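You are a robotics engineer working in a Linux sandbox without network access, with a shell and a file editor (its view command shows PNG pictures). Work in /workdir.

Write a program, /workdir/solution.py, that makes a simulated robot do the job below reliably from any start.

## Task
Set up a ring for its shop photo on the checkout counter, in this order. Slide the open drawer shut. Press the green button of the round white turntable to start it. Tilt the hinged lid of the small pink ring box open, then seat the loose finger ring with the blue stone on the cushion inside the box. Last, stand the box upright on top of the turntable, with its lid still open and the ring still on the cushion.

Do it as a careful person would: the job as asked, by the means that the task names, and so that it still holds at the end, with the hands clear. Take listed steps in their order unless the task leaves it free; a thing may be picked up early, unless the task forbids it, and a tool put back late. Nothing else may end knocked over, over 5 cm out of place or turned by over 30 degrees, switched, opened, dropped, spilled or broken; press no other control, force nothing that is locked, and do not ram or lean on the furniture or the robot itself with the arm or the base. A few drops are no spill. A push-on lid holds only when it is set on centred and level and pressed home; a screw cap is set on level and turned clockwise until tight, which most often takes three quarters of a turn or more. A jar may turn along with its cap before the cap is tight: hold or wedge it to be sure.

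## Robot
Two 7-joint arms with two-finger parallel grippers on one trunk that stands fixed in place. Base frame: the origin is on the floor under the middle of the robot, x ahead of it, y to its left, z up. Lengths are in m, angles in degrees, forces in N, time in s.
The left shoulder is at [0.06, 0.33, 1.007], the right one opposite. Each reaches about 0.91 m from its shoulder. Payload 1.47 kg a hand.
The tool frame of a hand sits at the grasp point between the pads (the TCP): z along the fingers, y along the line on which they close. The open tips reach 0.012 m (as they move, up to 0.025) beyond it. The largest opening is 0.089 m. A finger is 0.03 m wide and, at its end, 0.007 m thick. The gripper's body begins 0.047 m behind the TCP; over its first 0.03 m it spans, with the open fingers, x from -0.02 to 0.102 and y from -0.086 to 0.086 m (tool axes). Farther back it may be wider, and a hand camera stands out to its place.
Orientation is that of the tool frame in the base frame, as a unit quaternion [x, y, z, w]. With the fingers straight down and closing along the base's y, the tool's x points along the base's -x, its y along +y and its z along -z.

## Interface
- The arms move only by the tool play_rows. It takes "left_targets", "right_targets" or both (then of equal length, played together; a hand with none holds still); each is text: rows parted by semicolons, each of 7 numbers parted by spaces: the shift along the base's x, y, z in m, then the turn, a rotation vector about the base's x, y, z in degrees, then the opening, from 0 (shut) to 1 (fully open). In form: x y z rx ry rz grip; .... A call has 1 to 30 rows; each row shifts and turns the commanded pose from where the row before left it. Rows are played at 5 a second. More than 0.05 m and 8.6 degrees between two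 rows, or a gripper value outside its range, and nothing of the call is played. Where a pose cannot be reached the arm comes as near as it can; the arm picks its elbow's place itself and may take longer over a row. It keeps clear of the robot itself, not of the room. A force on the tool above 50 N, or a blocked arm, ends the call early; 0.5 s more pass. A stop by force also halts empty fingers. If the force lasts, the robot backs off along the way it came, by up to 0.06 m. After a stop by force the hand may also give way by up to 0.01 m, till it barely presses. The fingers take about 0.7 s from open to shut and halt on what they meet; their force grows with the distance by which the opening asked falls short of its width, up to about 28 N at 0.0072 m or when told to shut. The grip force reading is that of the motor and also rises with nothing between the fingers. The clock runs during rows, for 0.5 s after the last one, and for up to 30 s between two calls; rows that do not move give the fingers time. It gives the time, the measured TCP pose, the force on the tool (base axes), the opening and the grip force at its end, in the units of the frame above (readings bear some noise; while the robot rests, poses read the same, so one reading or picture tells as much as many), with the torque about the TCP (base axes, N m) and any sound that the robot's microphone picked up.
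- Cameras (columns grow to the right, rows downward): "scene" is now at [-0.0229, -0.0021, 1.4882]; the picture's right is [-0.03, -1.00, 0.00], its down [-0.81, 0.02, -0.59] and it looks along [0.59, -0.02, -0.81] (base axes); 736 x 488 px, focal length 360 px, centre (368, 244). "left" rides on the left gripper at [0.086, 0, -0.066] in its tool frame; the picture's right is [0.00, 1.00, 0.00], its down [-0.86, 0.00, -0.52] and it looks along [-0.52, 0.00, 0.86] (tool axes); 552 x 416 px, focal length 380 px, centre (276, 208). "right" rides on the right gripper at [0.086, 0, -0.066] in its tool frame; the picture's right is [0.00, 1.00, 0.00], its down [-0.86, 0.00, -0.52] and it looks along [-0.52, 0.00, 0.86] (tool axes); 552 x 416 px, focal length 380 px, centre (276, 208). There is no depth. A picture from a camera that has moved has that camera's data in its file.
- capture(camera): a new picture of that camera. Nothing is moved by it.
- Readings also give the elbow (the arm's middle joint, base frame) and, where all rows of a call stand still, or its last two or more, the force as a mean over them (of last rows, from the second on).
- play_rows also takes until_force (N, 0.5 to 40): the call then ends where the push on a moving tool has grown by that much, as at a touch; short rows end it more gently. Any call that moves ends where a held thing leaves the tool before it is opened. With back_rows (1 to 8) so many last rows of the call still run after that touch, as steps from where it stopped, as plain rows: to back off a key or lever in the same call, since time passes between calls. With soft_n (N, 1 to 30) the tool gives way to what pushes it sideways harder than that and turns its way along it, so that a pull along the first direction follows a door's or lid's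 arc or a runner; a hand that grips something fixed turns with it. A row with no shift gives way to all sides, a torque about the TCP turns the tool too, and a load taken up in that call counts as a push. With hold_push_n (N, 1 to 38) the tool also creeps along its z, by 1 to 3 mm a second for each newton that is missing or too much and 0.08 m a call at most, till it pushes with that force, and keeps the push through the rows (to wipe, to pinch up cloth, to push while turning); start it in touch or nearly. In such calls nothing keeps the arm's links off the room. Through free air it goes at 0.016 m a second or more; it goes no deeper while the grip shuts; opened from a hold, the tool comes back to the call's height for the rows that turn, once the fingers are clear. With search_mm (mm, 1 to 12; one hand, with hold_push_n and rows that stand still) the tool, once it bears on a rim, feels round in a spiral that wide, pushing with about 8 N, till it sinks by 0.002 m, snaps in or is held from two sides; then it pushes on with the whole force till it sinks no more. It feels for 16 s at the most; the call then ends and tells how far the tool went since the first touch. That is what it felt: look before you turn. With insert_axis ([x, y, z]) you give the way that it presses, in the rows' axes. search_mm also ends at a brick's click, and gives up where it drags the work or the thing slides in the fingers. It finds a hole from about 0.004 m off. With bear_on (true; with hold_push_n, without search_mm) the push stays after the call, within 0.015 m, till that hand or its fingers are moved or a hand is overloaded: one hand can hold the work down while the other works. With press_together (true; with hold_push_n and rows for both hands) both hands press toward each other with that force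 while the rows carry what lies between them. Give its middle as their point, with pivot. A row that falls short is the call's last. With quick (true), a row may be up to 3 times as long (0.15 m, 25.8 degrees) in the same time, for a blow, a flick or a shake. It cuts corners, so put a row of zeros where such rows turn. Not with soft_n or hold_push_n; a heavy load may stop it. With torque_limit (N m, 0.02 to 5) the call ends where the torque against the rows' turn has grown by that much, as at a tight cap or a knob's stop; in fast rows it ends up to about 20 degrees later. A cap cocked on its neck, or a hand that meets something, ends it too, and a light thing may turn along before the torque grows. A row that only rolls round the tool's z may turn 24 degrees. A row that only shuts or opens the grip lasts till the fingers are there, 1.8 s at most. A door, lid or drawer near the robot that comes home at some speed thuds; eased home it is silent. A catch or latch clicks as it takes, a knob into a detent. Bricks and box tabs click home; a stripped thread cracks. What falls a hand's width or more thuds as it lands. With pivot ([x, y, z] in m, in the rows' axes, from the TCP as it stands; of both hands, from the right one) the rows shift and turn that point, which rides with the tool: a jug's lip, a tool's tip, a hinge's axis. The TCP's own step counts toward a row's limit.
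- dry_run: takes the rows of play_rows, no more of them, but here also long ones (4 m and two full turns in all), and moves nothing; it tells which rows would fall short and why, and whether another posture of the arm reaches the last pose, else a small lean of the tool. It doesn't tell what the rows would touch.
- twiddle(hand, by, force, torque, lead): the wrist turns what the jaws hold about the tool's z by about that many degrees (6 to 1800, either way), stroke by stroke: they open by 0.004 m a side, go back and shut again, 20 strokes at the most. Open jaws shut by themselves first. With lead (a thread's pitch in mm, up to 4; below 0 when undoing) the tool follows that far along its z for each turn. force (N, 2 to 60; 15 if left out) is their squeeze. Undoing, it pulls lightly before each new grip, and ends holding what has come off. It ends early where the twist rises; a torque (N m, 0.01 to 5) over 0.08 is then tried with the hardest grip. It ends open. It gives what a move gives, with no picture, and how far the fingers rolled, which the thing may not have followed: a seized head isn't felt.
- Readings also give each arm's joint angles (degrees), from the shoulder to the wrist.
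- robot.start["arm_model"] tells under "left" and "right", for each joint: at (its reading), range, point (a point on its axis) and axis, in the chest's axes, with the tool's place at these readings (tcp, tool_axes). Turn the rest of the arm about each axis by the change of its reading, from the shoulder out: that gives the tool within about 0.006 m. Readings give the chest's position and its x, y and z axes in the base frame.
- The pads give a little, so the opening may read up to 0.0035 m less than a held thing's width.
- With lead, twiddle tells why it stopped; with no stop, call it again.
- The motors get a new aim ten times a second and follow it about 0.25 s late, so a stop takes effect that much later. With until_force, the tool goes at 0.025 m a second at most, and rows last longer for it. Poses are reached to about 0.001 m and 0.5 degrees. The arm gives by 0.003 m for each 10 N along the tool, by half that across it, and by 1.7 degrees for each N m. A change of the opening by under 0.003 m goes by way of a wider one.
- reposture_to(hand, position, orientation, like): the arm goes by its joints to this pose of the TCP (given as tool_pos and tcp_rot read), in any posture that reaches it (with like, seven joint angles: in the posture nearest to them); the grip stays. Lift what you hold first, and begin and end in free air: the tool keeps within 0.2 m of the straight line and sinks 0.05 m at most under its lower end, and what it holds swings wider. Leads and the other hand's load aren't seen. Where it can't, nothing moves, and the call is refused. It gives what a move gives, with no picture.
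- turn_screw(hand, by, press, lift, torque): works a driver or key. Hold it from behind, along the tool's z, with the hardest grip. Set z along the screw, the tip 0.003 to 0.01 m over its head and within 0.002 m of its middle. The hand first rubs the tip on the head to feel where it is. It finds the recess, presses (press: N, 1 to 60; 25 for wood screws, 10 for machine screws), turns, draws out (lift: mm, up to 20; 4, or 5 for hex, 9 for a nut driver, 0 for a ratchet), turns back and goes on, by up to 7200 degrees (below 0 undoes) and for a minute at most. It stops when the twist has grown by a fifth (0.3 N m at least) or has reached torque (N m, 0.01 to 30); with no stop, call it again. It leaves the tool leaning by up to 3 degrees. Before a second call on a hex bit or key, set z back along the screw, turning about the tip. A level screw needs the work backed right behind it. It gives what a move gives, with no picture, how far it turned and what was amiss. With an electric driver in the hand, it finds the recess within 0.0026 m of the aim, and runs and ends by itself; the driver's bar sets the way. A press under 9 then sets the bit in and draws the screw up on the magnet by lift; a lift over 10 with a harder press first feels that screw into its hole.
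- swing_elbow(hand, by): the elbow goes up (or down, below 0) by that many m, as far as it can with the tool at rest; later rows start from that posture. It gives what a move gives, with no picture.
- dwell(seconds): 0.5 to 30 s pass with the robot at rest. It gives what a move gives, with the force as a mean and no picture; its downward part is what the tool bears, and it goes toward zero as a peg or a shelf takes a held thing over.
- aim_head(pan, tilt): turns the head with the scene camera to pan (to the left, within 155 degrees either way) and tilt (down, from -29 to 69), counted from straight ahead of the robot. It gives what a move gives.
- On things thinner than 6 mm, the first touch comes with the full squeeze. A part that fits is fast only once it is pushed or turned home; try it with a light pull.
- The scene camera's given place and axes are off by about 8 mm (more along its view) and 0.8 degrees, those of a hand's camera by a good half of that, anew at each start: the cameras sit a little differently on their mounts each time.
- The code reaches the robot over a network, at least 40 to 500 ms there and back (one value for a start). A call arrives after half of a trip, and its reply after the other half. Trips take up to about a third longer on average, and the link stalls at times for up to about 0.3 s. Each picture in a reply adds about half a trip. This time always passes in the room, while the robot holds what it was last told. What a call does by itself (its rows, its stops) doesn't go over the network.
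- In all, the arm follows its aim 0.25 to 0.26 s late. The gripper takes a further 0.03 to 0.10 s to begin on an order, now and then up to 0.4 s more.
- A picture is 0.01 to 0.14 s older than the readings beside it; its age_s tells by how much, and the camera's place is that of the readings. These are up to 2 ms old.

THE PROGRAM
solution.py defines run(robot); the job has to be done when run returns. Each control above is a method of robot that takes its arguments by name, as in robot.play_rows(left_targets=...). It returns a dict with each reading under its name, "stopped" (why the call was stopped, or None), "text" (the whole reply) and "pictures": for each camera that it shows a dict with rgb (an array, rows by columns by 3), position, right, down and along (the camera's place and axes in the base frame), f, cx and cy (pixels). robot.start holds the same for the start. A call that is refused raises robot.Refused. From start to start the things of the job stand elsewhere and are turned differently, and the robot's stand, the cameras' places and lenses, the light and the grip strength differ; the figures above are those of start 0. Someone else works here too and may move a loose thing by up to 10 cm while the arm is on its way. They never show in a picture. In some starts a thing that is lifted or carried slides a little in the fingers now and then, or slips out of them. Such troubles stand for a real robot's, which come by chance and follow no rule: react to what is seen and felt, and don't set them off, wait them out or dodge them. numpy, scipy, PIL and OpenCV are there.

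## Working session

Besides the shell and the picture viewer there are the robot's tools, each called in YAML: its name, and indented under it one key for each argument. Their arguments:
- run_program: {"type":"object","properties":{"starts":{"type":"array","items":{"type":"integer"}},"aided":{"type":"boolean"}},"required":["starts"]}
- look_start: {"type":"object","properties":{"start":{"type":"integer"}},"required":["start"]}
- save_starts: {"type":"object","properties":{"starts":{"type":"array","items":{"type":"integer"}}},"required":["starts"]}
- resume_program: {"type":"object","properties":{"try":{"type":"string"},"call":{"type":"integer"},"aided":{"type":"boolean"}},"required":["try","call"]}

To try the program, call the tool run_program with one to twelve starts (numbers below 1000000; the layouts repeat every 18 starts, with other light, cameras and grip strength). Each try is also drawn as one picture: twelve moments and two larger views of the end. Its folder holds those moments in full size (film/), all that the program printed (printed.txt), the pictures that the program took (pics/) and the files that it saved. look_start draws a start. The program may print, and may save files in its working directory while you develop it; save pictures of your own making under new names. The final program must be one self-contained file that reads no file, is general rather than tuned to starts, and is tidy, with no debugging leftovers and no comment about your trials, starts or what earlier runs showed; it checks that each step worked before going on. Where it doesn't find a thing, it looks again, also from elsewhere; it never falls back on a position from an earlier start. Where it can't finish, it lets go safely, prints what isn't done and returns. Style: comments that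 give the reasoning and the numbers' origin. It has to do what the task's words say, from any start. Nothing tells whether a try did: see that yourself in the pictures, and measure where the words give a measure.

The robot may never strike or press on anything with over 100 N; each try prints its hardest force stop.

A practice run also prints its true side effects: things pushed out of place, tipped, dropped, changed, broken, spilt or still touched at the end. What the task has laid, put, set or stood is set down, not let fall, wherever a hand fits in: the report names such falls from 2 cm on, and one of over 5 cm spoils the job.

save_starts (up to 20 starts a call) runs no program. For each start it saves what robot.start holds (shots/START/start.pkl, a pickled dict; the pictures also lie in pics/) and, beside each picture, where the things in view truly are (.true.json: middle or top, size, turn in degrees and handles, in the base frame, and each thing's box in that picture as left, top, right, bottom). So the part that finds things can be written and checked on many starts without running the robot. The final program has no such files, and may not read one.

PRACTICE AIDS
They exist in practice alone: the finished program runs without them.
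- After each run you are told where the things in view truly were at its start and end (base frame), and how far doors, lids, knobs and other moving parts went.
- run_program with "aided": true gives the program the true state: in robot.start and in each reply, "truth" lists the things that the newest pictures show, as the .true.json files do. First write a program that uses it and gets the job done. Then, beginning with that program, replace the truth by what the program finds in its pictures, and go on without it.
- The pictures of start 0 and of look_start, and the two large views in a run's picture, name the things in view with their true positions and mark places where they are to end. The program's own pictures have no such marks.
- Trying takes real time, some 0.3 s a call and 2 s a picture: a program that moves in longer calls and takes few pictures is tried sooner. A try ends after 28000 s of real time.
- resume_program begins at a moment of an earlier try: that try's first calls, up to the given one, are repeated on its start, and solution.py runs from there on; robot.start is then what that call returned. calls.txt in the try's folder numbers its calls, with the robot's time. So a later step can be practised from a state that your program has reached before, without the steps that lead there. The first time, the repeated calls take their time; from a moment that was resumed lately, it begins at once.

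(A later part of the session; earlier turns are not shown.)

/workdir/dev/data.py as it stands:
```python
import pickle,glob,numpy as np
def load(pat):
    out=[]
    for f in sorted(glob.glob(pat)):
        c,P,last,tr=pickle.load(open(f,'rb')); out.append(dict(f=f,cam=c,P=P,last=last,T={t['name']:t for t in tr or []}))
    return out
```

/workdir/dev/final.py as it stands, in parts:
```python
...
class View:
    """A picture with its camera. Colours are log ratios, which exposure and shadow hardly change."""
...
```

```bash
                return self.readings["stopped"]
        if np.linalg.norm(self.read("tool_pos") - self.position) > 0.012:
            self.take_measured_pose()
            return "fell short"
        return None

    def move(self, position, heading=None, tilt=None, speed=0.2, rest=1, **options):
        """A straight move that eases in and out, then rest rows for the arm to catch up with its aim."""
        position = np.asarray(position, float)
        bearing = self.bearing(position)
        # The wrist's roll is in mid range when the heading equals the bearing, so never turn through the opposite one.
        turn = 0 if heading is None else bearing + wrap(heading - bearing) - self.heading
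        lean = 0 if tilt is None else tilt - self.tilt
        shift = position - self.position
        count = int(np.ceil(5 * max(np.linalg.norm(shift) / speed, np.hypot(turn, lean) / 36))) + 2     # 7.2 of the 8.6 degrees a row
        pace = np.minimum(np.minimum(np.arange(1, count + 1), np.arange(count, 0, -1)), 3)
        poses = [(self.position + part * shift, self.heading + part * turn, self.tilt + part * lean)
                 for part in np.cumsum(pace) / pace.sum()]
        return self.play(poses + poses[-1:] * rest, **options)

    def rise(self, z=TRAVEL):
        return self.move(at(self.position, z), speed=0.1) if self.position[2] < z - 0.005 else None

    def travel(self, position, heading, tilt, rest=1):
        """Up, then across over the low things to a pose at or above the travel height."""
        return self.rise() or self.move(at(position, max(position[2], TRAVEL)), heading, tilt, rest=rest)

    def feel_down(self, z, force, speed=0.025):
        """Sink to the height z, but no farther than a touch. Returns whether it ended early."""
        return bool(self.move(at(self.position, z), speed=speed, rest=2, until_force=force))

    def grip(self, opening):
        self.opening = opening
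        self.play([(self.position, self.heading, self.tilt)])
        return self.read("width")

    def mean_force(self):
        self.readings = self.robot.dwell(seconds=0.6)
        return self.read("mean force")

    def look(self):
        """A picture from the hand camera, whose place is calibrated on the open fingers until they have shown clearly."""
        self.readings = self.robot.capture(camera=self.name)
        view = View(self.readings["pictures"][self.name])
        if self.mount_contrast < 0.6 and self.opening == FULL:
            rotation = Rotation.from_quat(self.read("tcp_rot")).as_matrix()
            error, contrast = find_mount_error(view, self.read("tool_pos"), rotation, self.read("width"))
            if contrast > self.mount_contrast:
                self.mount_error, self.mount_contrast = error, contrast
        view.position += self.mount_error @ view.axes
        return view

    def look_down_on(self, target, height):
        """Look straight down on a point from that height over the counter, or from as near as the arm reaches."""
        heading = self.bearing(target)
        position = at(target, COUNTER + height) - tool_axes(heading, CAMERA_TILT) @ CAMERA
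        while not self.reaches(position, heading, CAMERA_TILT):
            position -= level(heading) * 0.01
        self.travel(position, heading, CAMERA_TILT, rest=3)
        return self.look()

    def park(self):
        self.travel(*PARKED[self.name], 0)


# ----------------------------------------------------------------------------------------- the job

class Job:
    STEPS = ["shut the drawer", "start the turntable", "open the lid", "seat the ring", "stand the box on the turntable"]

    def __init__(self, robot):
        self.robot = robot
        self.hand = Hand(robot, "right", robot.start)
        self.steps_done = 0
        self.edge = self.drawer = self.button = self.space = self.overview = None
        self.box = self.ring = None       # as last seen
        self.front = None                 # where the shut box is believed to open
        self.barred = []                  # ring grasps on which a finger met something

    def do(self):
        Hand(self.robot, "left", self.robot.start).park()
        self.hand.park()
        self.survey()
        self.shut_drawer()
        self.steps_done = 1
        self.map_counter()
        self.start_turntable()
        self.steps_done = 2
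        self.set_up_box()
        self.hand.park()

    # -- finding things

    def head_view(self):
        return View(self.robot.capture(camera="scene")["pictures"]["scene"])

    def survey(self):
        """Find the counter, the turntable and the drawer with the head camera, turning the head until all show."""
        for pan, tilt in ((0, 50), (20, 45), (-20, 45), (0, 60), (0, 35)):
            self.robot.aim_head(pan=pan, tilt=tilt)
            view = self.head_view()
            edge = find_counter_edge(view)
            found = None if edge is None else spot_turntable(view, edge)
            if found:
                self.overview, self.space, self.button = view, Space(edge, found[0]), found[1]
                self.edge, self.drawer = edge, find_open_drawer(view, edge)
                if self.drawer is not None:
                    return
        raise Trouble("the open drawer wasn't found" if self.space else "the turntable wasn't found")

    def on_counter(self, points):
        """Where a loose ring can lie: on the counter, off the turntable and outside the box."""
        possible = (points[..., 0] > self.space.edge) & (apart(points, self.space.turntable) > PLATE_RADIUS)
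        return possible & (self.box.distance(points) > 0) if self.box else possible

    def inspect(self, target, height=WIDE):
        """Look down on a place and note the free room there. Returns the picture and the box and loose ring in it."""
        view = self.hand.look_down_on(target, height)
        box = find_box(view)
        self.box = box or self.box
        ring = find_ring(view, view.cast(view.centre, COUNTER), 0.85 * height, self.on_counter)
        self.ring = ring or self.ring
        self.space.add(view, box)
        return view, box, ring

    def places(self, near):
        """Where to look for a thing: first at near, then outward over the counter in steps of half a picture."""
        turntable = self.space.turntable
        lattice = grid(self.space.edge + np.array([0.11, 0.33]), turntable[1] + np.arange(-0.45, 0.3, 0.18), COUNTER)
        return [near] + sorted(lattice.reshape(-1, 3), key=lambda place: apart(place, near))

    def measure_turntable(self):
        """Find the plate's middle from straight above. Returns the picture."""
        for offset in ((0, 0, 0), (0, 0.08, 0), (0, -0.08, 0), (-0.08, 0, 0), (0.08, 0, 0)):
            target = self.space.turntable + offset
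            for _ in range(2):
                view = self.hand.look_down_on(target, WIDE + 0.03)
                centre = find_turntable(view, target)
                if centre is None:
                    break
                if apart(centre, target) < 0.02:      # from farther aside the white flank would blur the rim
                    self.space.turntable = centre
                    return view
                target = centre
        raise Trouble("the hand camera doesn't find the turntable")

    def map_counter(self):
        """Measure the turntable and look over the counter in front of it, where the box will be opened."""
        rough = self.space.turntable
        self.hand.opening = FULL
        view = self.measure_turntable()
        self.space.add(view)
        # The turntable ties the head camera's picture to the better calibrated hand camera.
        correction = self.space.turntable - rough
        self.overview.position += correction
        self.button += correction
        self.box = find_box(self.overview)
        self.space.add(self.overview, self.box, doubt=0.006)
        for side in (0.1, -0.12):
            self.inspect(np.array([self.space.edge + 0.12, self.space.turntable[1] + side, COUNTER]))

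    def look_at_box(self):
        """Measure the box from close above, searching for it if it has moved. Returns it and the ring on its cushion."""
        near = self.box.centre if self.box else at(self.space.turntable - [0.2, 0, 0], COUNTER)
        self.hand.opening = FULL
        for index, place in enumerate([near] + self.places(near)):
            close = index == 0 and self.box is not None
            view, box, _ = self.inspect(place, CLOSE if close else WIDE)
            if box and not (close and apart(box.centre, place) < 0.03):
                view, box, _ = self.inspect(box.centre, CLOSE)
            if box:
                return box, find_ring(view, box.cushion, 0.03) if box.lid > 45 else None
        raise Trouble("the ring box isn't to be seen upright on the counter")

    def look_at_ring(self):
        near = self.ring.centre if self.ring else at(self.space.turntable, COUNTER)
        self.hand.opening = FULL
        for place in self.places(near):
            _, _, ring = self.inspect(place)
            if ring and apart(ring.centre, place) > 0.06:
                _, _, ring = self.inspect(ring.centre)
            if ring:
                return ring
        raise Trouble("the ring isn't to be seen on the counter")

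    # -- the drawer and the button

    def shut_drawer(self):
        """Push the drawer home with the shut fingertips, beside its handle, which is 0.12 m wide."""
        hand = self.hand
        hand.opening = 0
        for attempt in range(3):
            # The head camera can be 0.03 m off, so come down well before the front, and by touch.
            tip = np.array([self.drawer[0] - 0.045 - 0.02 * attempt, self.drawer[1] - 0.11, DRAWER_RIM - 0.035])
            start = tcp_for(tip, 180, -10, 0)
            hand.travel(start, 180, -10)
            hand.move(start + UP * 0.055, speed=0.12)
            if hand.feel_down(start[2], 5):
                continue
            # The hand leans back as it goes, so that its body stays off the overhanging top. It eases the drawer
            # home; 15 N is well over the runners' drag.
            lean = at([max(self.edge - 0.04, tip[0] + 0.02), tip[1]], tip[2])
            home = hand.move(tcp_for(lean, 180, -35, 0), 180, -35, speed=0.025, until_force=15)
            home = home or hand.move(hand.position + [0.11, 0, 0], speed=0.025, until_force=15)
            face = (hand.position + hand.rotation @ [-FINGER, 0, tip_reach(0)])[0]
            hand.move(hand.position - [0.05, 0, 0])
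            hand.move(at(hand.position, 1.03), 180, 0)
            still_open = find_open_drawer(self.head_view(), self.edge)
            if home and still_open is None and face > self.edge - 0.025:
                self.space.edge = face - OVERHANG
                return
            if still_open is not None:
                self.drawer[0] = still_open[0]
        raise Trouble("the drawer doesn't shut")

    def plate_turns(self):
        """Whether the plate's mark moves between two pictures about a second apart."""
        for _ in range(3):
            before = find_tick(self.measure_turntable(), self.space.turntable)
            self.hand.mean_force()
            after = find_tick(self.hand.look(), self.space.turntable)
            if before is not None and after is not None:
                return abs(wrap(after - before)) > 5
        raise Trouble("the mark on the turntable can't be made out")

    def look_at_button(self):
        outward = heading_of(self.button - self.space.turntable)
        for aside in (0, 25, -25):
            view, _, _ = self.inspect(self.space.turntable + level(outward + aside) * (PLATE_RADIUS + 0.06), CLOSE + 0.02)
            button = find_button(view, self.space.turntable)
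            if button is not None:
                self.button = button
                return
        raise Trouble("the green button wasn't found")

    def start_turntable(self):
        """Press the button with the leading corner of the shut fingertips; never while the plate already turns."""
        hand, tilt = self.hand, 25        # the lean keeps the fingers above the tips off the plate's rim
        for force in (6, 6, 9, 12):       # the button needs only a few N, and much more would shove the turntable
            self.look_at_button()
            heading = heading_of(self.space.turntable - self.button)
            start = tcp_for(self.button - level(heading) * 0.017 + UP * 0.001, heading, tilt, 0, FINGER)
            if self.box and self.box.distance(hand_points(start, heading, tilt, 0)).min() < 0.006:
                self.move_box(self.look_at_box()[0])
                continue
            hand.opening = 0
            hand.travel(start, heading, tilt)
            hand.move(start + UP * 0.04, speed=0.1)
            if not hand.feel_down(start[2], 4):
                hand.move(start + level(heading) * 0.025, speed=0.012, until_force=force)
                hand.move(start)
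            hand.rise()
            hand.opening = FULL
            if self.plate_turns():
                return
        raise Trouble("the turntable doesn't start")

    # -- the box and the ring

    def set_up_box(self):
        """Look at the box and do whatever it needs next, so that a slip or a moved thing only costs a round."""
        for _ in range(20):
            box, seated = self.look_at_box()
            # Short of its stop the lid would give way when the box is carried by it.
            if box.lid < LID_STOP - 9:
                self.steps_done = 2
                self.open_lid(box)
            elif seated is None or apart(seated.centre, box.centre) > 0.007:      # beyond that the stone overhangs the cushion
                self.steps_done = 3
                self.seat_ring(box, seated)
            else:
                self.steps_done = 4
                if self.stand_box(box):
                    self.steps_done = 5
                    return
        raise Trouble("too many attempts")

    def facing(self):
        """The way the open box should face: the arm then reaches both it and the turntable from behind the lid."""
        return self.hand.bearing(self.space.turntable)

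    def opening_tilt(self, centre, front, least):
        """The farthest back that the hand can lean at the lid, which leaves it the most room to tilt forward."""
        return next((tilt for tilt in range(least, 20, 2) if self.hand.reaches(at(centre, COUNTER + 0.052), front, tilt)), 20)

    def free_spot(self, near, radius, away_from=None):
        """A place in front of the turntable, well inside the counter's edge, with bare wood all round it."""
        around = np.concatenate([level(np.arange(0.0, 360, 30)) * radius * part for part in (0.5, 1)]) + UP * 0.003

        def cost(spot):
            near_other = 0 if away_from is None else max(0, 0.11 - apart(spot, away_from))
            lean = self.opening_tilt(spot, self.facing(), -22)
            return self.space.crowding(spot + around) + 150 * near_other + 0.05 * lean + 4 * apart(spot, near)

        spots = grid(self.space.edge + np.array([0.08, 0.095]), self.space.turntable[1] + np.arange(-0.13, 0.101, 0.01), COUNTER)
        return min(spots.reshape(-1, 3), key=cost)

    def set_down(self, floor_z, opening):
        """Lower what is held till it bears, at about the TCP height floor_z, then let go and rise."""
        hand = self.hand
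        if hand.read("width") > 0.01:
            if hand.position[2] > floor_z + 0.03:
                hand.feel_down(floor_z + 0.015, 3)
            hand.feel_down(floor_z - 0.008, 3, speed=0.012)
        hand.grip(opening)
        hand.rise()

    def move_box(self, box):
        """Carry the shut box to a free spot and turn its supposed front away from the shoulder. Returns whether that worked."""
        hand, opening, facing = self.hand, 0.072, self.facing()
        spot = self.free_spot(box.centre, 0.06, self.ring.centre if self.ring else None)
        # The 2 mm between width and depth show the hinge's axis, but not its side.
        believed = facing if self.front is None else self.front
        front = box.front if abs(wrap(box.front - believed)) < 90 else box.front + 180
        grasps = []
        for heading in front + np.arange(0, 360, 90):
            for tilt in (0, 10, 20, 30):
                tcp = tcp_for(box.centre + UP * 0.018, heading, tilt, BOX_WIDTH)        # the pads span the lid and the base's top
                cost = self.space.crowding(hand_points(tcp, heading, tilt, opening), ring=self.ring) + 0.1 * tilt
                for turn, penalty in ((facing - front, 0), (0, 4)):
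                    goal = spot + Rotation.from_euler("z", turn, degrees=True).apply(tcp - box.centre)
                    if hand.reaches(tcp, heading, tilt) and hand.reaches(goal, heading + turn, tilt):
                        twist = max(abs(wrap(heading - hand.bearing(tcp))), abs(wrap(heading + turn - hand.bearing(goal))))
                        grasps.append((cost + penalty + twist / 100, tcp, goal, heading, tilt, turn))
        if not grasps:
            raise Trouble("the ring box is out of reach")
        _, tcp, goal, heading, tilt, turn = min(grasps, key=lambda grasp: grasp[0])
        self.front = front
        hand.opening = opening
        blocked = hand.travel(tcp, heading, tilt) or hand.move(tcp + UP * 0.035, speed=0.1) or hand.feel_down(tcp[2], 4)
        if blocked or abs(hand.grip(0) - BOX_WIDTH) > 0.005:
            hand.grip(opening)
            return False

        def path_cost(lift):
            load = np.concatenate([hand_points(tcp, heading, tilt, BOX_WIDTH), box.corners()]) + UP * lift
            return sum(self.space.crowding(load + part * (goal - tcp)) for part in np.linspace(0.2, 1, 5)) + 60 * lift

        # As low as the way allows; the turn comes last, where there is room for it.
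        lift = UP * min((0.015, 0.06, 0.09), key=path_cost)
        stopped = (hand.move(tcp + lift, speed=0.08) or hand.move(goal + lift, speed=0.1)
                   or hand.move(goal + UP * 0.015, heading + turn, speed=0.08))
        self.front = front + hand.heading - heading
        self.box = Box(at(hand.position, COUNTER) if stopped else spot, self.front, 0)
        self.set_down(tcp[2], opening)
        return not stopped and abs(wrap(self.front - facing)) < 20

    def open_lid(self, box):
        """One stroke of the lid. The wrist can't tilt through the whole swing at once, so a shut box takes two."""
        if box.lid > 0:
            self.swing_lid(box, min(box.lid + 58, LID_STOP + 2))
        elif self.move_box(box):
            spot = self.box.centre
            box, _ = self.look_at_box()
            front = box.front if abs(wrap(box.front - self.front)) < 90 else box.front + 180
            if box.lid == 0 and apart(box.centre, spot) < 0.02 and abs(wrap(front - self.front)) < 20:
                self.swing_lid(Box(box.centre, front, 0), 58)

    def swing_lid(self, box, target):
        """Hold the lid by its sides and tilt it about the hinge.

        The hinge is stiffer than the base is heavy, so the hand bears down with about 5 N to keep the base flat.
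        If a shut box merely tips, the hinge is on the other side: it is laid back and will be turned round.
        """
        hand, shut = self.hand, box.lid == 0
        first_tilt = self.opening_tilt(box.centre, box.front, -22 if shut else -10)
        hold = (0.018 if shut else 0.014, 0.008)       # fingertips on the lid: near the hinge, and clear of the base

        def pose(lid, shift):
            tilt = first_tilt + lid - box.lid
            return tcp_for(box.hinge + hold @ box.lid_axes(lid), box.front, tilt, BOX_WIDTH) + shift, box.front, tilt

        start = pose(box.lid, 0)
        hand.opening = 0.07
        blocked = hand.travel(*start) or hand.move(start[0] + UP * 0.035, speed=0.1) or hand.feel_down(start[0][2], 4)
        if not blocked:
            hand.grip(BOX_WIDTH + 0.006)        # closing in two stages doesn't knock the light box aside
            blocked = abs(hand.grip(0) - BOX_WIDTH) > 0.005
        if not blocked:
            unloaded = hand.mean_force()
            shift = -0.003 * UP                 # the arm gives about 1 mm for 1.5 N
            hand.move(start[0] + shift)
            stages = int(np.ceil((target - box.lid) / 12.5))
            for stage, angles in enumerate(np.linspace(box.lid, target, 4 * stages + 1)[1:].reshape(stages, 4)):
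                poses = []
                for lid in angles:
                    shift = shift + box.ahead * 0.0003        # drawn forward, the base's friction holds its front down
                    poses.append(pose(lid, shift))
                if hand.play(poses + poses[-1:] * 3):
                    break
                push = (hand.read("mean force") - unloaded)[2]
                if shut and stage == 0 and not lid_gapes(hand.look()):
                    hand.move(start[0], box.front, first_tilt, speed=0.02)
                    self.front = box.front + 180
                    break
                shift = shift + UP * np.clip((push - 5) * 0.0004, -0.0015, 0.0015)
            hand.move(hand.read("tool_pos"))    # take the push off before letting go
        hand.grip(0.07)

    def ring_grasp(self, ring, box, opening):
        """The best (TCP, heading, tilt) for pinching the ring: room for the hand, upright if it reaches, the stone free."""
        grasps = []
        for heading in range(0, 360, 15):
            for tilt in range(0, 35, 5):
                # A tilted finger touches down with its rear corner, so the ring has to lie near that.
                corner = ring.centre - level(heading) * (FINGER - min(0.0008 * tilt, 0.011))
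                tcp = tcp_for(corner, heading, tilt, opening, -FINGER)
                if self.hand.reaches(at(tcp, TRAVEL), heading, tilt) and self.hand.reaches(tcp, heading, tilt):
                    cost = self.space.crowding(hand_points(tcp + UP * 0.002, heading, tilt, opening), box) + 0.08 * tilt
                    cost += abs(wrap(heading - self.hand.bearing(tcp))) / 200 + np.sin(np.radians(heading - ring.stone)) ** 6
                    cost += sum(5 for place, other in self.barred
                                if apart(place, ring.centre) < 0.01 and abs(wrap(2 * (heading - other))) < 70)
                    grasps.append((cost, tcp, heading, tilt))
        if not grasps:
            raise Trouble("the ring is out of reach")
        return min(grasps, key=lambda grasp: grasp[0])[1:]

    def pick_ring(self, ring, tcp, heading, tilt, opening):
        """Pinch the ring. Returns where it then lies in the tool frame, or None."""
        hand = self.hand
        hand.opening = opening
        if hand.travel(tcp, heading, tilt, rest=3):
            return None
        seen = find_ring(hand.look(), ring.centre, 0.03)
        if seen is None or apart(seen.centre, ring.centre) > 0.008:
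            return None
        tcp = tcp + seen.centre - ring.centre
        # The band is only 6 mm high: feel for the surface, then back off by what the tips lengthen as they close.
        if hand.move(tcp + UP * 0.018, speed=0.08):
            return None
        hand.feel_down(tcp[2] - 0.006, 3, speed=0.012)
        if hand.position[2] > tcp[2] + 0.0045:
            self.barred.append((ring.centre, heading))
            return None
        hand.move(hand.position + UP * 0.002)
        if not 0.016 < hand.grip(0) < 0.030:
            hand.grip(opening)
            return None
        return (seen.centre - hand.position) @ hand.rotation * [1, 0, 1]

    def seat_ring(self, box, seated):
        """Lay the ring on the middle of the cushion, from the counter or from where it lies askew in the box."""
        hand, opening = self.hand, 0.038
        if seated:
            ring, heading, tilt = seated, box.front, 0
            behind = max(0, -0.003 - (ring.centre - box.centre) @ box.ahead)      # the fingers must stay off the lid
            tcp = tcp_for(ring.centre + box.ahead * behind, heading, tilt, opening)
        else:
            ring = self.look_at_ring()
            tcp, heading, tilt = self.ring_grasp(ring, self.box, opening)
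        held = self.pick_ring(ring, tcp, heading, tilt, opening)
        if held is None:
            return
        counter_z = hand.position[2] - (ring.centre[2] - COUNTER)
        stopped = hand.rise()
        if not stopped and tilt <= 15:
            stopped = self.lay_ring_in_box(held)
            if not stopped:
                return
        if hand.read("width") > 0.01:
            # Held too steeply to fit in before the lid, or the box has gone: put the ring down within easy reach.
            spot = self.free_spot(hand.position, 0.04, self.box.centre)
            hand.move(at(spot, TRAVEL), heading, tilt, speed=0.12)
            self.set_down(counter_z, opening)
        self.ring = Ring(at(hand.position, COUNTER), ring.stone)

    def lay_ring_in_box(self, held):
        """Bring the held ring over the box, measure the box once more and lay the ring down. Returns why not, or None."""
        hand = self.hand

        def over(box):      # with the jaws along the hinge, the fingers stand 0.012 m before the lid
            return box.cushion + box.ahead * 0.001 - tool_axes(box.front, 0) @ held

        for _ in range(3):
            stopped = hand.move(at(over(self.box), TRAVEL), self.box.front, 0, speed=0.12, rest=3)
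            if stopped:
                return stopped
            box = find_box(hand.look())
            if box is None or box.lid < 75:
                return "the open box isn't there"
            moved, self.box = apart(box.centre, self.box.centre) > 0.015, box
            if not moved:
                goal = over(box)
                stopped = hand.move(at(goal, TRAVEL - 0.01), box.front) or hand.move(goal + UP * 0.016, speed=0.06)
                if not stopped:
                    self.ring = None
                    self.set_down(goal[2], 0.034)
                return stopped
        return "the box keeps moving"

    def stand_box(self, box):
        """Carry the box by its open lid onto the middle of the plate. Returns whether it stands there as it should."""
        hand, facing = self.hand, self.facing()
        goal_box = Box(at(self.space.turntable, COUNTER), facing, box.lid)
        rise = PLATE_TOP - COUNTER
        lift = UP * (rise + 0.018)

        def hold(box, tilt):        # low on the lid, from behind: nothing passes over the ring
            return tcp_for(box.hinge - box.ahead * 0.010 + UP * 0.014, box.front, tilt, BOX_WIDTH)

        tilt = next((tilt for tilt in range(14, 60, 2) if hand.reaches(hold(goal_box, tilt) + lift, facing, tilt)), None)
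        if tilt is None:
            raise Trouble("the turntable is out of reach")
        tcp, goal = hold(box, tilt), hold(goal_box, tilt)
        hand.opening = 0.072
        blocked = hand.travel(tcp, box.front, tilt) or hand.move(tcp + UP * 0.05, speed=0.1) or hand.feel_down(tcp[2], 4)
        if not blocked:
            hand.grip(BOX_WIDTH + 0.006)
            blocked = abs(hand.grip(0) - BOX_WIDTH) > 0.005
        if blocked:
            hand.grip(0.072)
            return False
        stopped = hand.move(tcp + lift, facing, speed=0.06) or hand.move(goal + lift, speed=0.08, rest=2)
        if not stopped:
            hand.feel_down(goal[2] + rise - 0.01, 2.5, speed=0.012)
            # The plate turns under the box: open and draw away in one call, before the lid swings round to a finger.
            hand.opening, here, away = FULL, hand.position, UP - 0.4 * level(facing)
            hand.play([(here + away * step, hand.heading, hand.tilt) for step in (0.0005, 0.0005, 0.01, 0.03, 0.06, 0.08, 0.09, 0.09)])
        else:
            self.box = Box(at(hand.position + box.centre - tcp, COUNTER), facing, box.lid)
            self.set_down(tcp[2], FULL)
            hand.rise(1.05)
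        return self.box_on_plate()

    def box_on_plate(self):
        """Whether the box stands on the turning plate, open and with the ring; False if it isn't on the plate at all."""
        turntable, fronts, fault = self.space.turntable, [], None
        view = self.hand.look_down_on(turntable, WIDE + 0.03)
        for _ in range(5):
            box = find_box(view, PLATE_TOP)
            if box and apart(box.centre, turntable) < PLATE_RADIUS:
                fronts.append(box.front)
                fault = ("the lid has fallen shut" if box.lid < 70 else
                         "the ring is off the cushion" if find_ring(view, box.cushion, 0.015) is None else
                         "the box stands near the plate's rim" if apart(box.centre, turntable) > 0.06 else
                         "the plate doesn't turn" if abs(wrap(fronts[-1] - fronts[0])) < 5 else None)
                if fault is None:
                    return True
            self.hand.mean_force()
            view = self.hand.look()
        if fault:
            raise Trouble(fault)
        return False

    def let_go(self):
        """Put down whatever is held and take the hand away."""
        hand = self.hand
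        hand.take_measured_pose()
        if hand.opening == 0 and hand.read("width") > 0.01:
            hand.feel_down(COUNTER + 0.015, 3)
            hand.grip(min(FULL, hand.read("width") + 0.02))
        hand.rise(1.05)
        hand.park()


def run(robot):
    job = Job(robot)
    try:
        job.do()
        print("Done: the open box stands on the turning turntable with the ring on its cushion.")
    except (Trouble, robot.Refused) as trouble:
        print(f"Stopped because {trouble}. Not done: {'; '.join(Job.STEPS[job.steps_done:]) or 'park the hand'}.")
        job.let_go()
E
cat > dev/hook.py <<'E'


# ---- development logging
import functools as _ft
def _fmt(v):
    if isinstance(v, Box): return f"Box({np.round(v.centre,4).tolist()},f{wrap(v.front):.1f},lid{v.lid:.1f})"
    if isinstance(v, View): return f"V{getattr(v,'n','')}"
    if isinstance(v, np.ndarray): return str(np.round(v,4).tolist()) if v.size<8 else 'arr'
    if isinstance(v,(tuple,list)): return '('+','.join(_fmt(x) for x in v)+')'
    if isinstance(v,(float,np.floating)): return f'{v:.4g}'
    if isinstance(v,(Job,Hand)) or callable(v): return ''
    return str(v)[:70]
def _log(*a):
    with open('log.txt','a') as f: print(*a,file=f)
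def _wrap(fn,name,pre=False):
    @_ft.wraps(fn)
    def w(*a,**k):
        if pre: _log('>>',name,_fmt(a))
        r=fn(*a,**k); _log('<<' if pre else '   .',name,'' if pre else _fmt(a),'=',_fmt(r)); return r
    return w
for _n in 'find_mount_error find_counter_edge find_open_drawer spot_turntable find_turntable find_tick find_button fit_box find_ring lid_gapes'.split(): globals()[_n]=_wrap(globals()[_n],_n)
for _n in [n for n,f in vars(Job).items() if callable(f) and n not in('__init__','do','facing','opening_tilt','on_counter','places','inspect','head_view')]: setattr(Job,_n,_wrap(getattr(Job,_n),_n,True))
_play=Hand.play
def _p(s,poses,**k):
    r=_play(s,poses,**k); m=s.read('tool_pos')
    _log('  ',s.readings['time'],m.round(4).tolist(),f'h{s.heading:.0f} t{s.tilt:.0f} err',((m-poses[-1][0])*1000).round(1).tolist(),'F',s.read('wrist_force').tolist(),'w',s.read('width'),np.round(s.read('joint angles')).astype(int).tolist(),(r or '')[:110],s.readings.get('sound') or s.readings.get('sounds') or '')
    return r
Hand.play=_p
_init=View.__init__; _cnt=[0]
def _i(s,p):
    _init(s,p); _cnt[0]+=1; s.n=_cnt[0]
    import pickle; pickle.dump(p,open(f'v{s.n:02d}.pkl','wb')); cv2.imwrite(f'v{s.n:02d}.png',np.asarray(p['rgb'])[:,:,::-1])
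View.__init__=_i
E
cat > dev/t11.py <<'E'
import sys,time,pickle; sys.path.insert(0,'dev')
from data import load; from view import starts
from final import *
bad=0
for s,P,T,st in starts('scene'):
    v=View(P); e=find_counter_edge(v); t=spot_turntable(v,e); tt=T['photo turntable'].get('top'); b=find_box(v)
    print(s,t and tt and (t[0]-tt)[:2].round(3),t and round(heading_of(t[1]-t[0])),b and (b.centre-T['ring box']['centre'])[:2].round(3),end=' | ')
print()
tiles=[]
for r in ['007_start1','008_start11','008_start6','008_start16','008_start10']:
    D=load(f'runs/{r}/v*.pkl'); d=[d for d in D if 'tt1' in d['f']][0]; l=d['last']; TT=np.array(D[0]['T']['photo turntable']['top'])
    m,c=find_mount_error(View(d['P']),np.array(l['right_tool_pos']),Rotation.from_quat(l['right_tcp_rot']).as_matrix(),l['right_width']); print(r,(m*1000).round(1),round(c,2))
    for d in D:
        n=d['f'].split('_')[-1][:-4]; v=View(d['P']); T=d['T']
        if d['cam']=='right': v.position+=m@v.axes
        if n in('boxheld','peek','boxat'): print('  ',n,lid_gapes(v),end='')
        if n=='tt1': p=find_turntable(v,TT+[.01,0,0]); print('  tt',(p-TT).round(3),find_tick(v,p),end='')
        if n in('open','open45','seated','carryhover','ringover'):
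            b=find_box(v); g=b and find_ring(v,b.cushion,.03); print('  ',n,b and ((b.centre-T['ring box']['centre'])[:2]*1000).round(1),g and ((g.centre-T['blue solitaire ring']['centre'])[:2]*1000).round(1),end='')
        if n in('look0','look1','look2','survey') and r in('008_start11','008_start6','007_start1'):
            S=Space(TT[0]-.337,TT); S.add(v,find_box(v)); im=d['P']['rgb'].copy(); k=S.views[0][1]==0; im[k]=im[k]*[.4,1,.4]; im[k,1]=np.maximum(im[k,1],110); tiles.append(cv2.resize(im,(460,346)))
    print()
cv2.imwrite('pics/m.png',np.vstack([np.hstack(tiles[i:i+4]) for i in range(0,12,4)])[...,::-1])
E
python3 dev/t11.py
```

```text
0 [0.    0.025] -177 [0.011 0.016] | 1 [ 0.043 -0.605] -25 [0.006 0.004] | 2 [-0.03 -0.01] 169 [-0.011  0.008] | 3 [-0.031 -0.025] 168 [ 0.008 -0.013] | 4 [ 0.018 -0.01 ] -177 [ 0.018 -0.015] | 5 [-0.059  0.   ] 179 [-0.024  0.001] | 6 [-0.011 -0.01 ] 167 [0.004 0.01 ] | 7 [-0.008 -0.01 ] 176 [ 0.011 -0.003] | 8 [-0.003  0.005] -178 [0.001 0.003] | 9 [ 0.017 -0.6  ] -33 [ 0.003 -0.002] | 10 [ 0.002 -0.005] 168 [0.024 0.009] | 11 [-0.022  0.005] 178 [-0.     0.008] | 12 [-0.012 -0.02 ] 165 [0.001 0.002] | 13 [-0.055  0.015] -172 [-0.023  0.004] | 14 [0.014 0.   ] 180 [0.005 0.001] | 15 [ 0.004 -0.005] 179 [ 0.015 -0.003] | 16 [0.005 0.005] -178 [0.01  0.001] | 17 [-0.009  0.01 ] 180 [-0.006  0.01 ] | 18 [0.001 0.01 ] -179 [0.006 0.005] | 19 [ 0.021 -0.605] -26 [-0.003 -0.016] | 20 [-0.024  0.005] 179 [-0.005  0.007] | 21 [-0.01   0.005] 179 [0.002 0.006] | 22 [-0.031  0.01 ] -176 [-0.005  0.002] | 23 [0.01 0.  ] -173 [ 0.013 -0.01 ] | 24 [-0.019 -0.015] 166 [-0.004  0.008] | 25 [-0.021  0.01 ] 179 [-0.005  0.014] | 26 None -176 [ 0.007 -0.001] | 27 None -177 [-0.011 -0.017] | 28 [-0.003  0.005] -179 [0.005 0.004] | 29 None None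 [ 0.    -0.013] | 30 [-0.016  0.   ] 179 [-0.006  0.001] | 31 [ 0.003 -0.01 ] 180 [ 0.001 -0.008] | 32 [-0.011 -0.01 ] -180 [-0.003 -0.008] | 33 [-0.016 -0.015] 172 [ 0.004 -0.003] | 34 [-0.013  0.01 ] -179 [-0.001  0.008] | 35 [-0.029 -0.005] -175 [-0.005 -0.009] | 
007_start1 [-5.7  4.3  9.6] 0.66
  tt [-0.001  0.001  0.   ] 125.0   boxat False   boxheld False   peek True   peek False   open45 [0.4 1. ] None   open [0.3 0.7] None   ringover None None   seated [0.1 0.6] [0.6 2.6]   carryhover [0.7 0.8] [-0.8  1.8]
008_start11 [-2.6 -1.9 -4.5] 0.68
  tt [0.001 0.001 0.   ] 169.0   boxat True   boxheld False   peek True   open45 [0.  0.9] None   open [0.2 0.3] None   ringover [-0.1  0.5] None   seated [-0.   0.5] [-0.5  1. ]   carryhover [-0.  1.] [-2.  1.]
008_start6 [0.4 2.3 0.2] 0.65
  tt [0.003 0.    0.   ] 143.0   boxat True   boxheld True   peek True   open45 [1.  0.9] None   open [0.8 0.4] None   ringover [ 0.1 -0. ] None   seated [0.9 0. ] [ 3.9 -0.5]   carryhover [0.8 0.5] [ 1.8 -0.5]
008_start16 [-0.4  2.1  8.8] 0.69
  tt [-0.001  0.     0.   ] 159.0   boxat False   boxheld False   peek True   open45 [-0.6 -0.3] None   open [-0.6 -0.8] None   ringover [-0.5 -1.2] None   seated [-0.5 -1.2] None   carryhover [-0.4 -0.8] None
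008_start10 [-1.4  2.2  1.3] 0.68
  tt [-0.001  0.002  0.   ] 131.0   boxat False   boxheld False   peek True   open45 [-0.6  0.7] None   open [-0.2  0.2] None   ringover None None   seated [-0.8  0.3] [-0.8  0.3]   carryhover [-0.7  0.4] [-1.7  0.4]
```

View /workdir/pics/m.png

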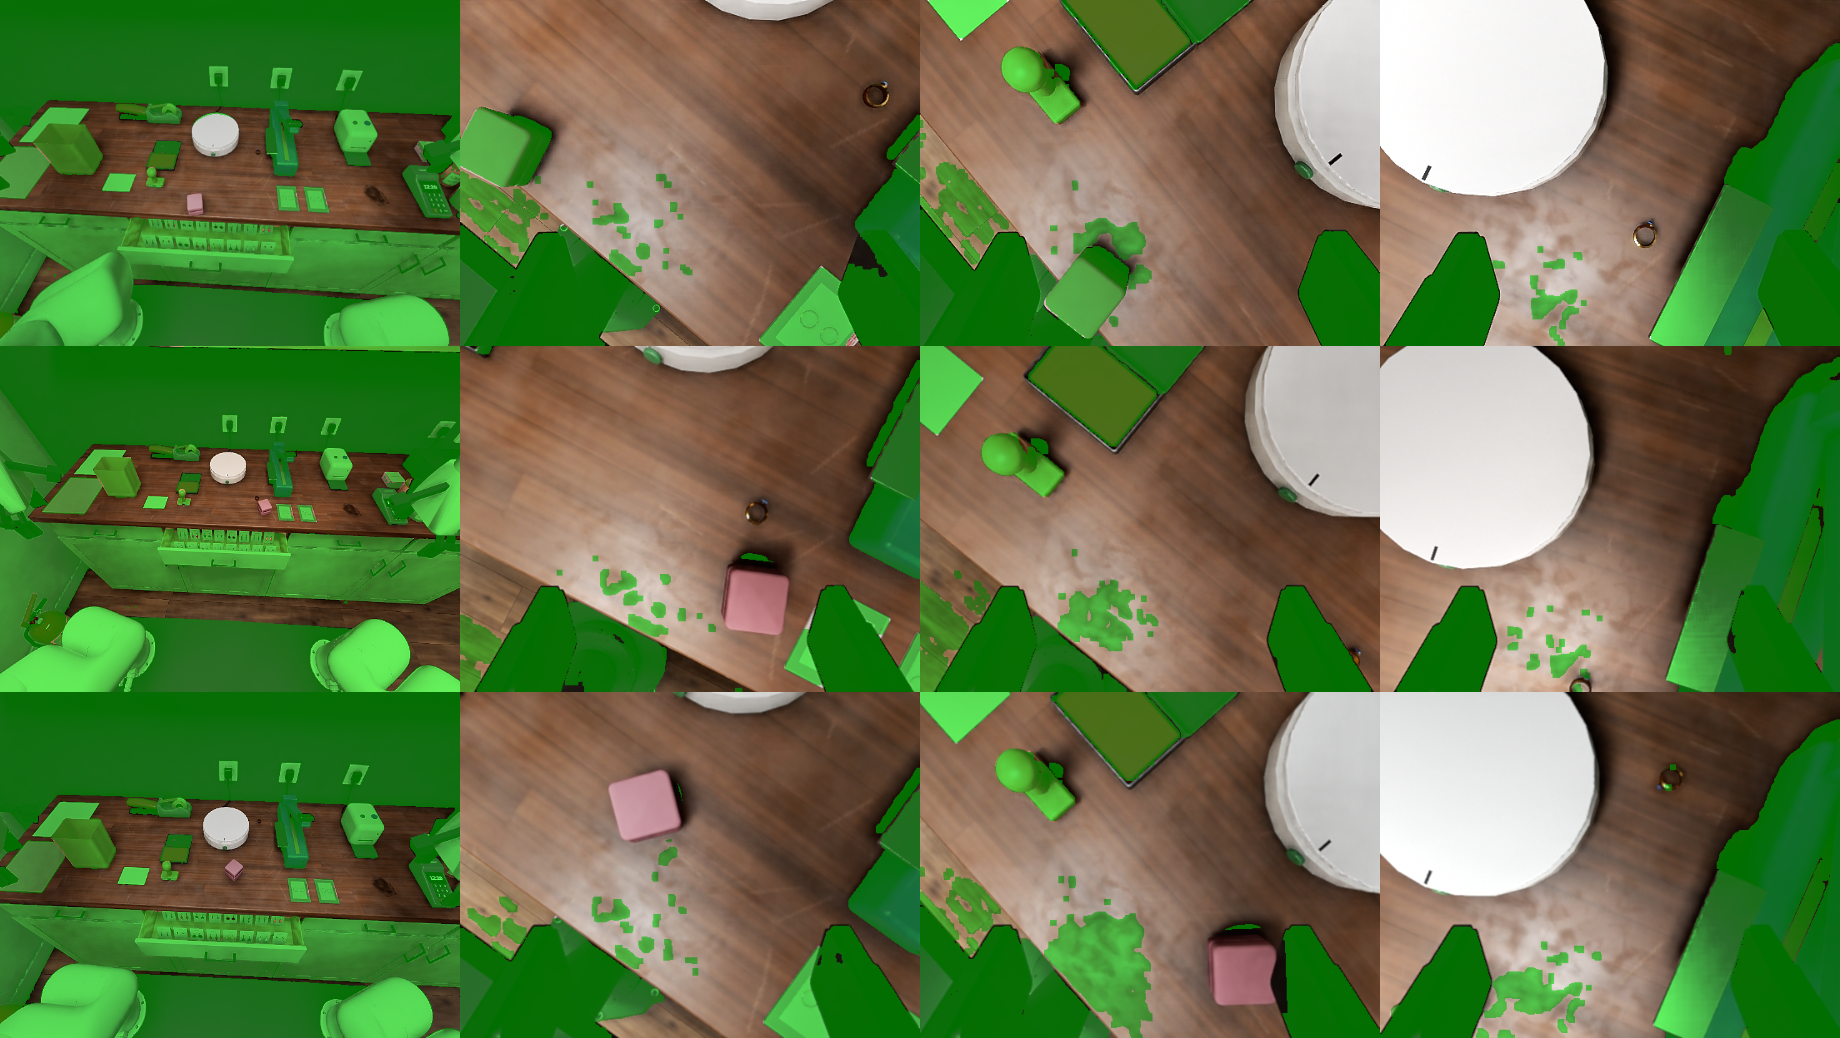

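```bash
cd /workdir && cat > dev/t12.py <<'E'
import sys,time,pickle; sys.path.insert(0,'dev')
from data import load
from final import *
for r in ['007_start1','008_start11','008_start6','008_start16','008_start10']:
    for d in load(f'runs/{r}/v*boxheld.pkl')+load(f'runs/{r}/v*boxat.pkl')+load(f'runs/{r}/v*peek.pkl')[:1]:
        v=View(d['P']); p=np.median(v.pink[:,236:316],axis=1)
        print(d['f'][-11:-4],' '.join(f'{int(x*100):2d}' for x in p[130:280:5]))
E
python3 dev/t12.py
```

```text
boxheld  3  4  5  5  6  5  6  6 10 10  7  8  7 26 29 29 28 29 28 31 29 26 30 31 28 29 29 29 28 28
2_boxat  3  2  3  3  7  9 11  7  4  1 -1 -3 -5  8 28 27 28 29 30 28 34 26 28 28 28 31 30 28 28 28
16_peek  4  3 26 32 30 30 31 31 30  2 18 29 30 30 30 29 30 31 31 32 31 31 31 30 30 31 31 31 31 31
boxheld  0  0  1  2  3  3  3  4  4  5  7 10  5  2  4 30 32 33 32 32 35 34 34 34 34 33 33 33 33 33
0_boxat  0  0  0  0  0  0  0  0  0  0  0  1  1  1  1  1  1 26 32 32 33 33 33 30 34 33 32 33 33 34
13_peek  8  7  3  2  1 22 30 31 31 30 31 32 22  4  1 22 32 29 28 29 29 30 29 29 31 31 31 32 32 33
boxheld  0  0  1  0  1  2  3  6  7  8 11  9  5  5  4 30 34 34 34 34 34 35 34 34 34 34 34 34 33 33
0_boxat  1  0  1  1  1  2  3  4  5  6  7  6  4  3  1 17 29 30 29 28 29 33 37 33 30 29 29 30 30 30
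13_peek  2  0  2 22 28 30 30 29 29 31 33 37 31  8 12 16 30 30 28 29 29 29 30 29 30 31 31 31 32 32
boxheld  0  0  1  0  0  0  0  0  0  0  0  0  0  0  4 18 34 36 36 36 36 34 29 33 34 35 36 36 36 35
0_boxat  4  5  5  3  5  4  4  3  3  4  6  7  6  1  0  0  6 28 31 31 32 30 31 31 31 30 31 30 30 30
13_peek  0  2  3 22 29 30 30 29 30 31 30 29 18  0  0  1 18 31 28 27 29 29 29 29 29 29 30 31 32 32
boxheld  3  3  5  5  6  5  5  5  6  7  8 10  9  9 10 22 30 30 30 30 29 31 25 30 31 32 30 28 28 29
0_boxat  4  4  5  5  4  5  6  7  8  9 10  9  2  0 -1  5 25 27 27 28 29 32 37 27 27 28 30 29 27 26
13_peek  1  1  2 26 30 32 31 32 32 31 32 32 18 -1  2  9 33 32 31 29 29 30 30 30 30 31 32 32 33 33
```

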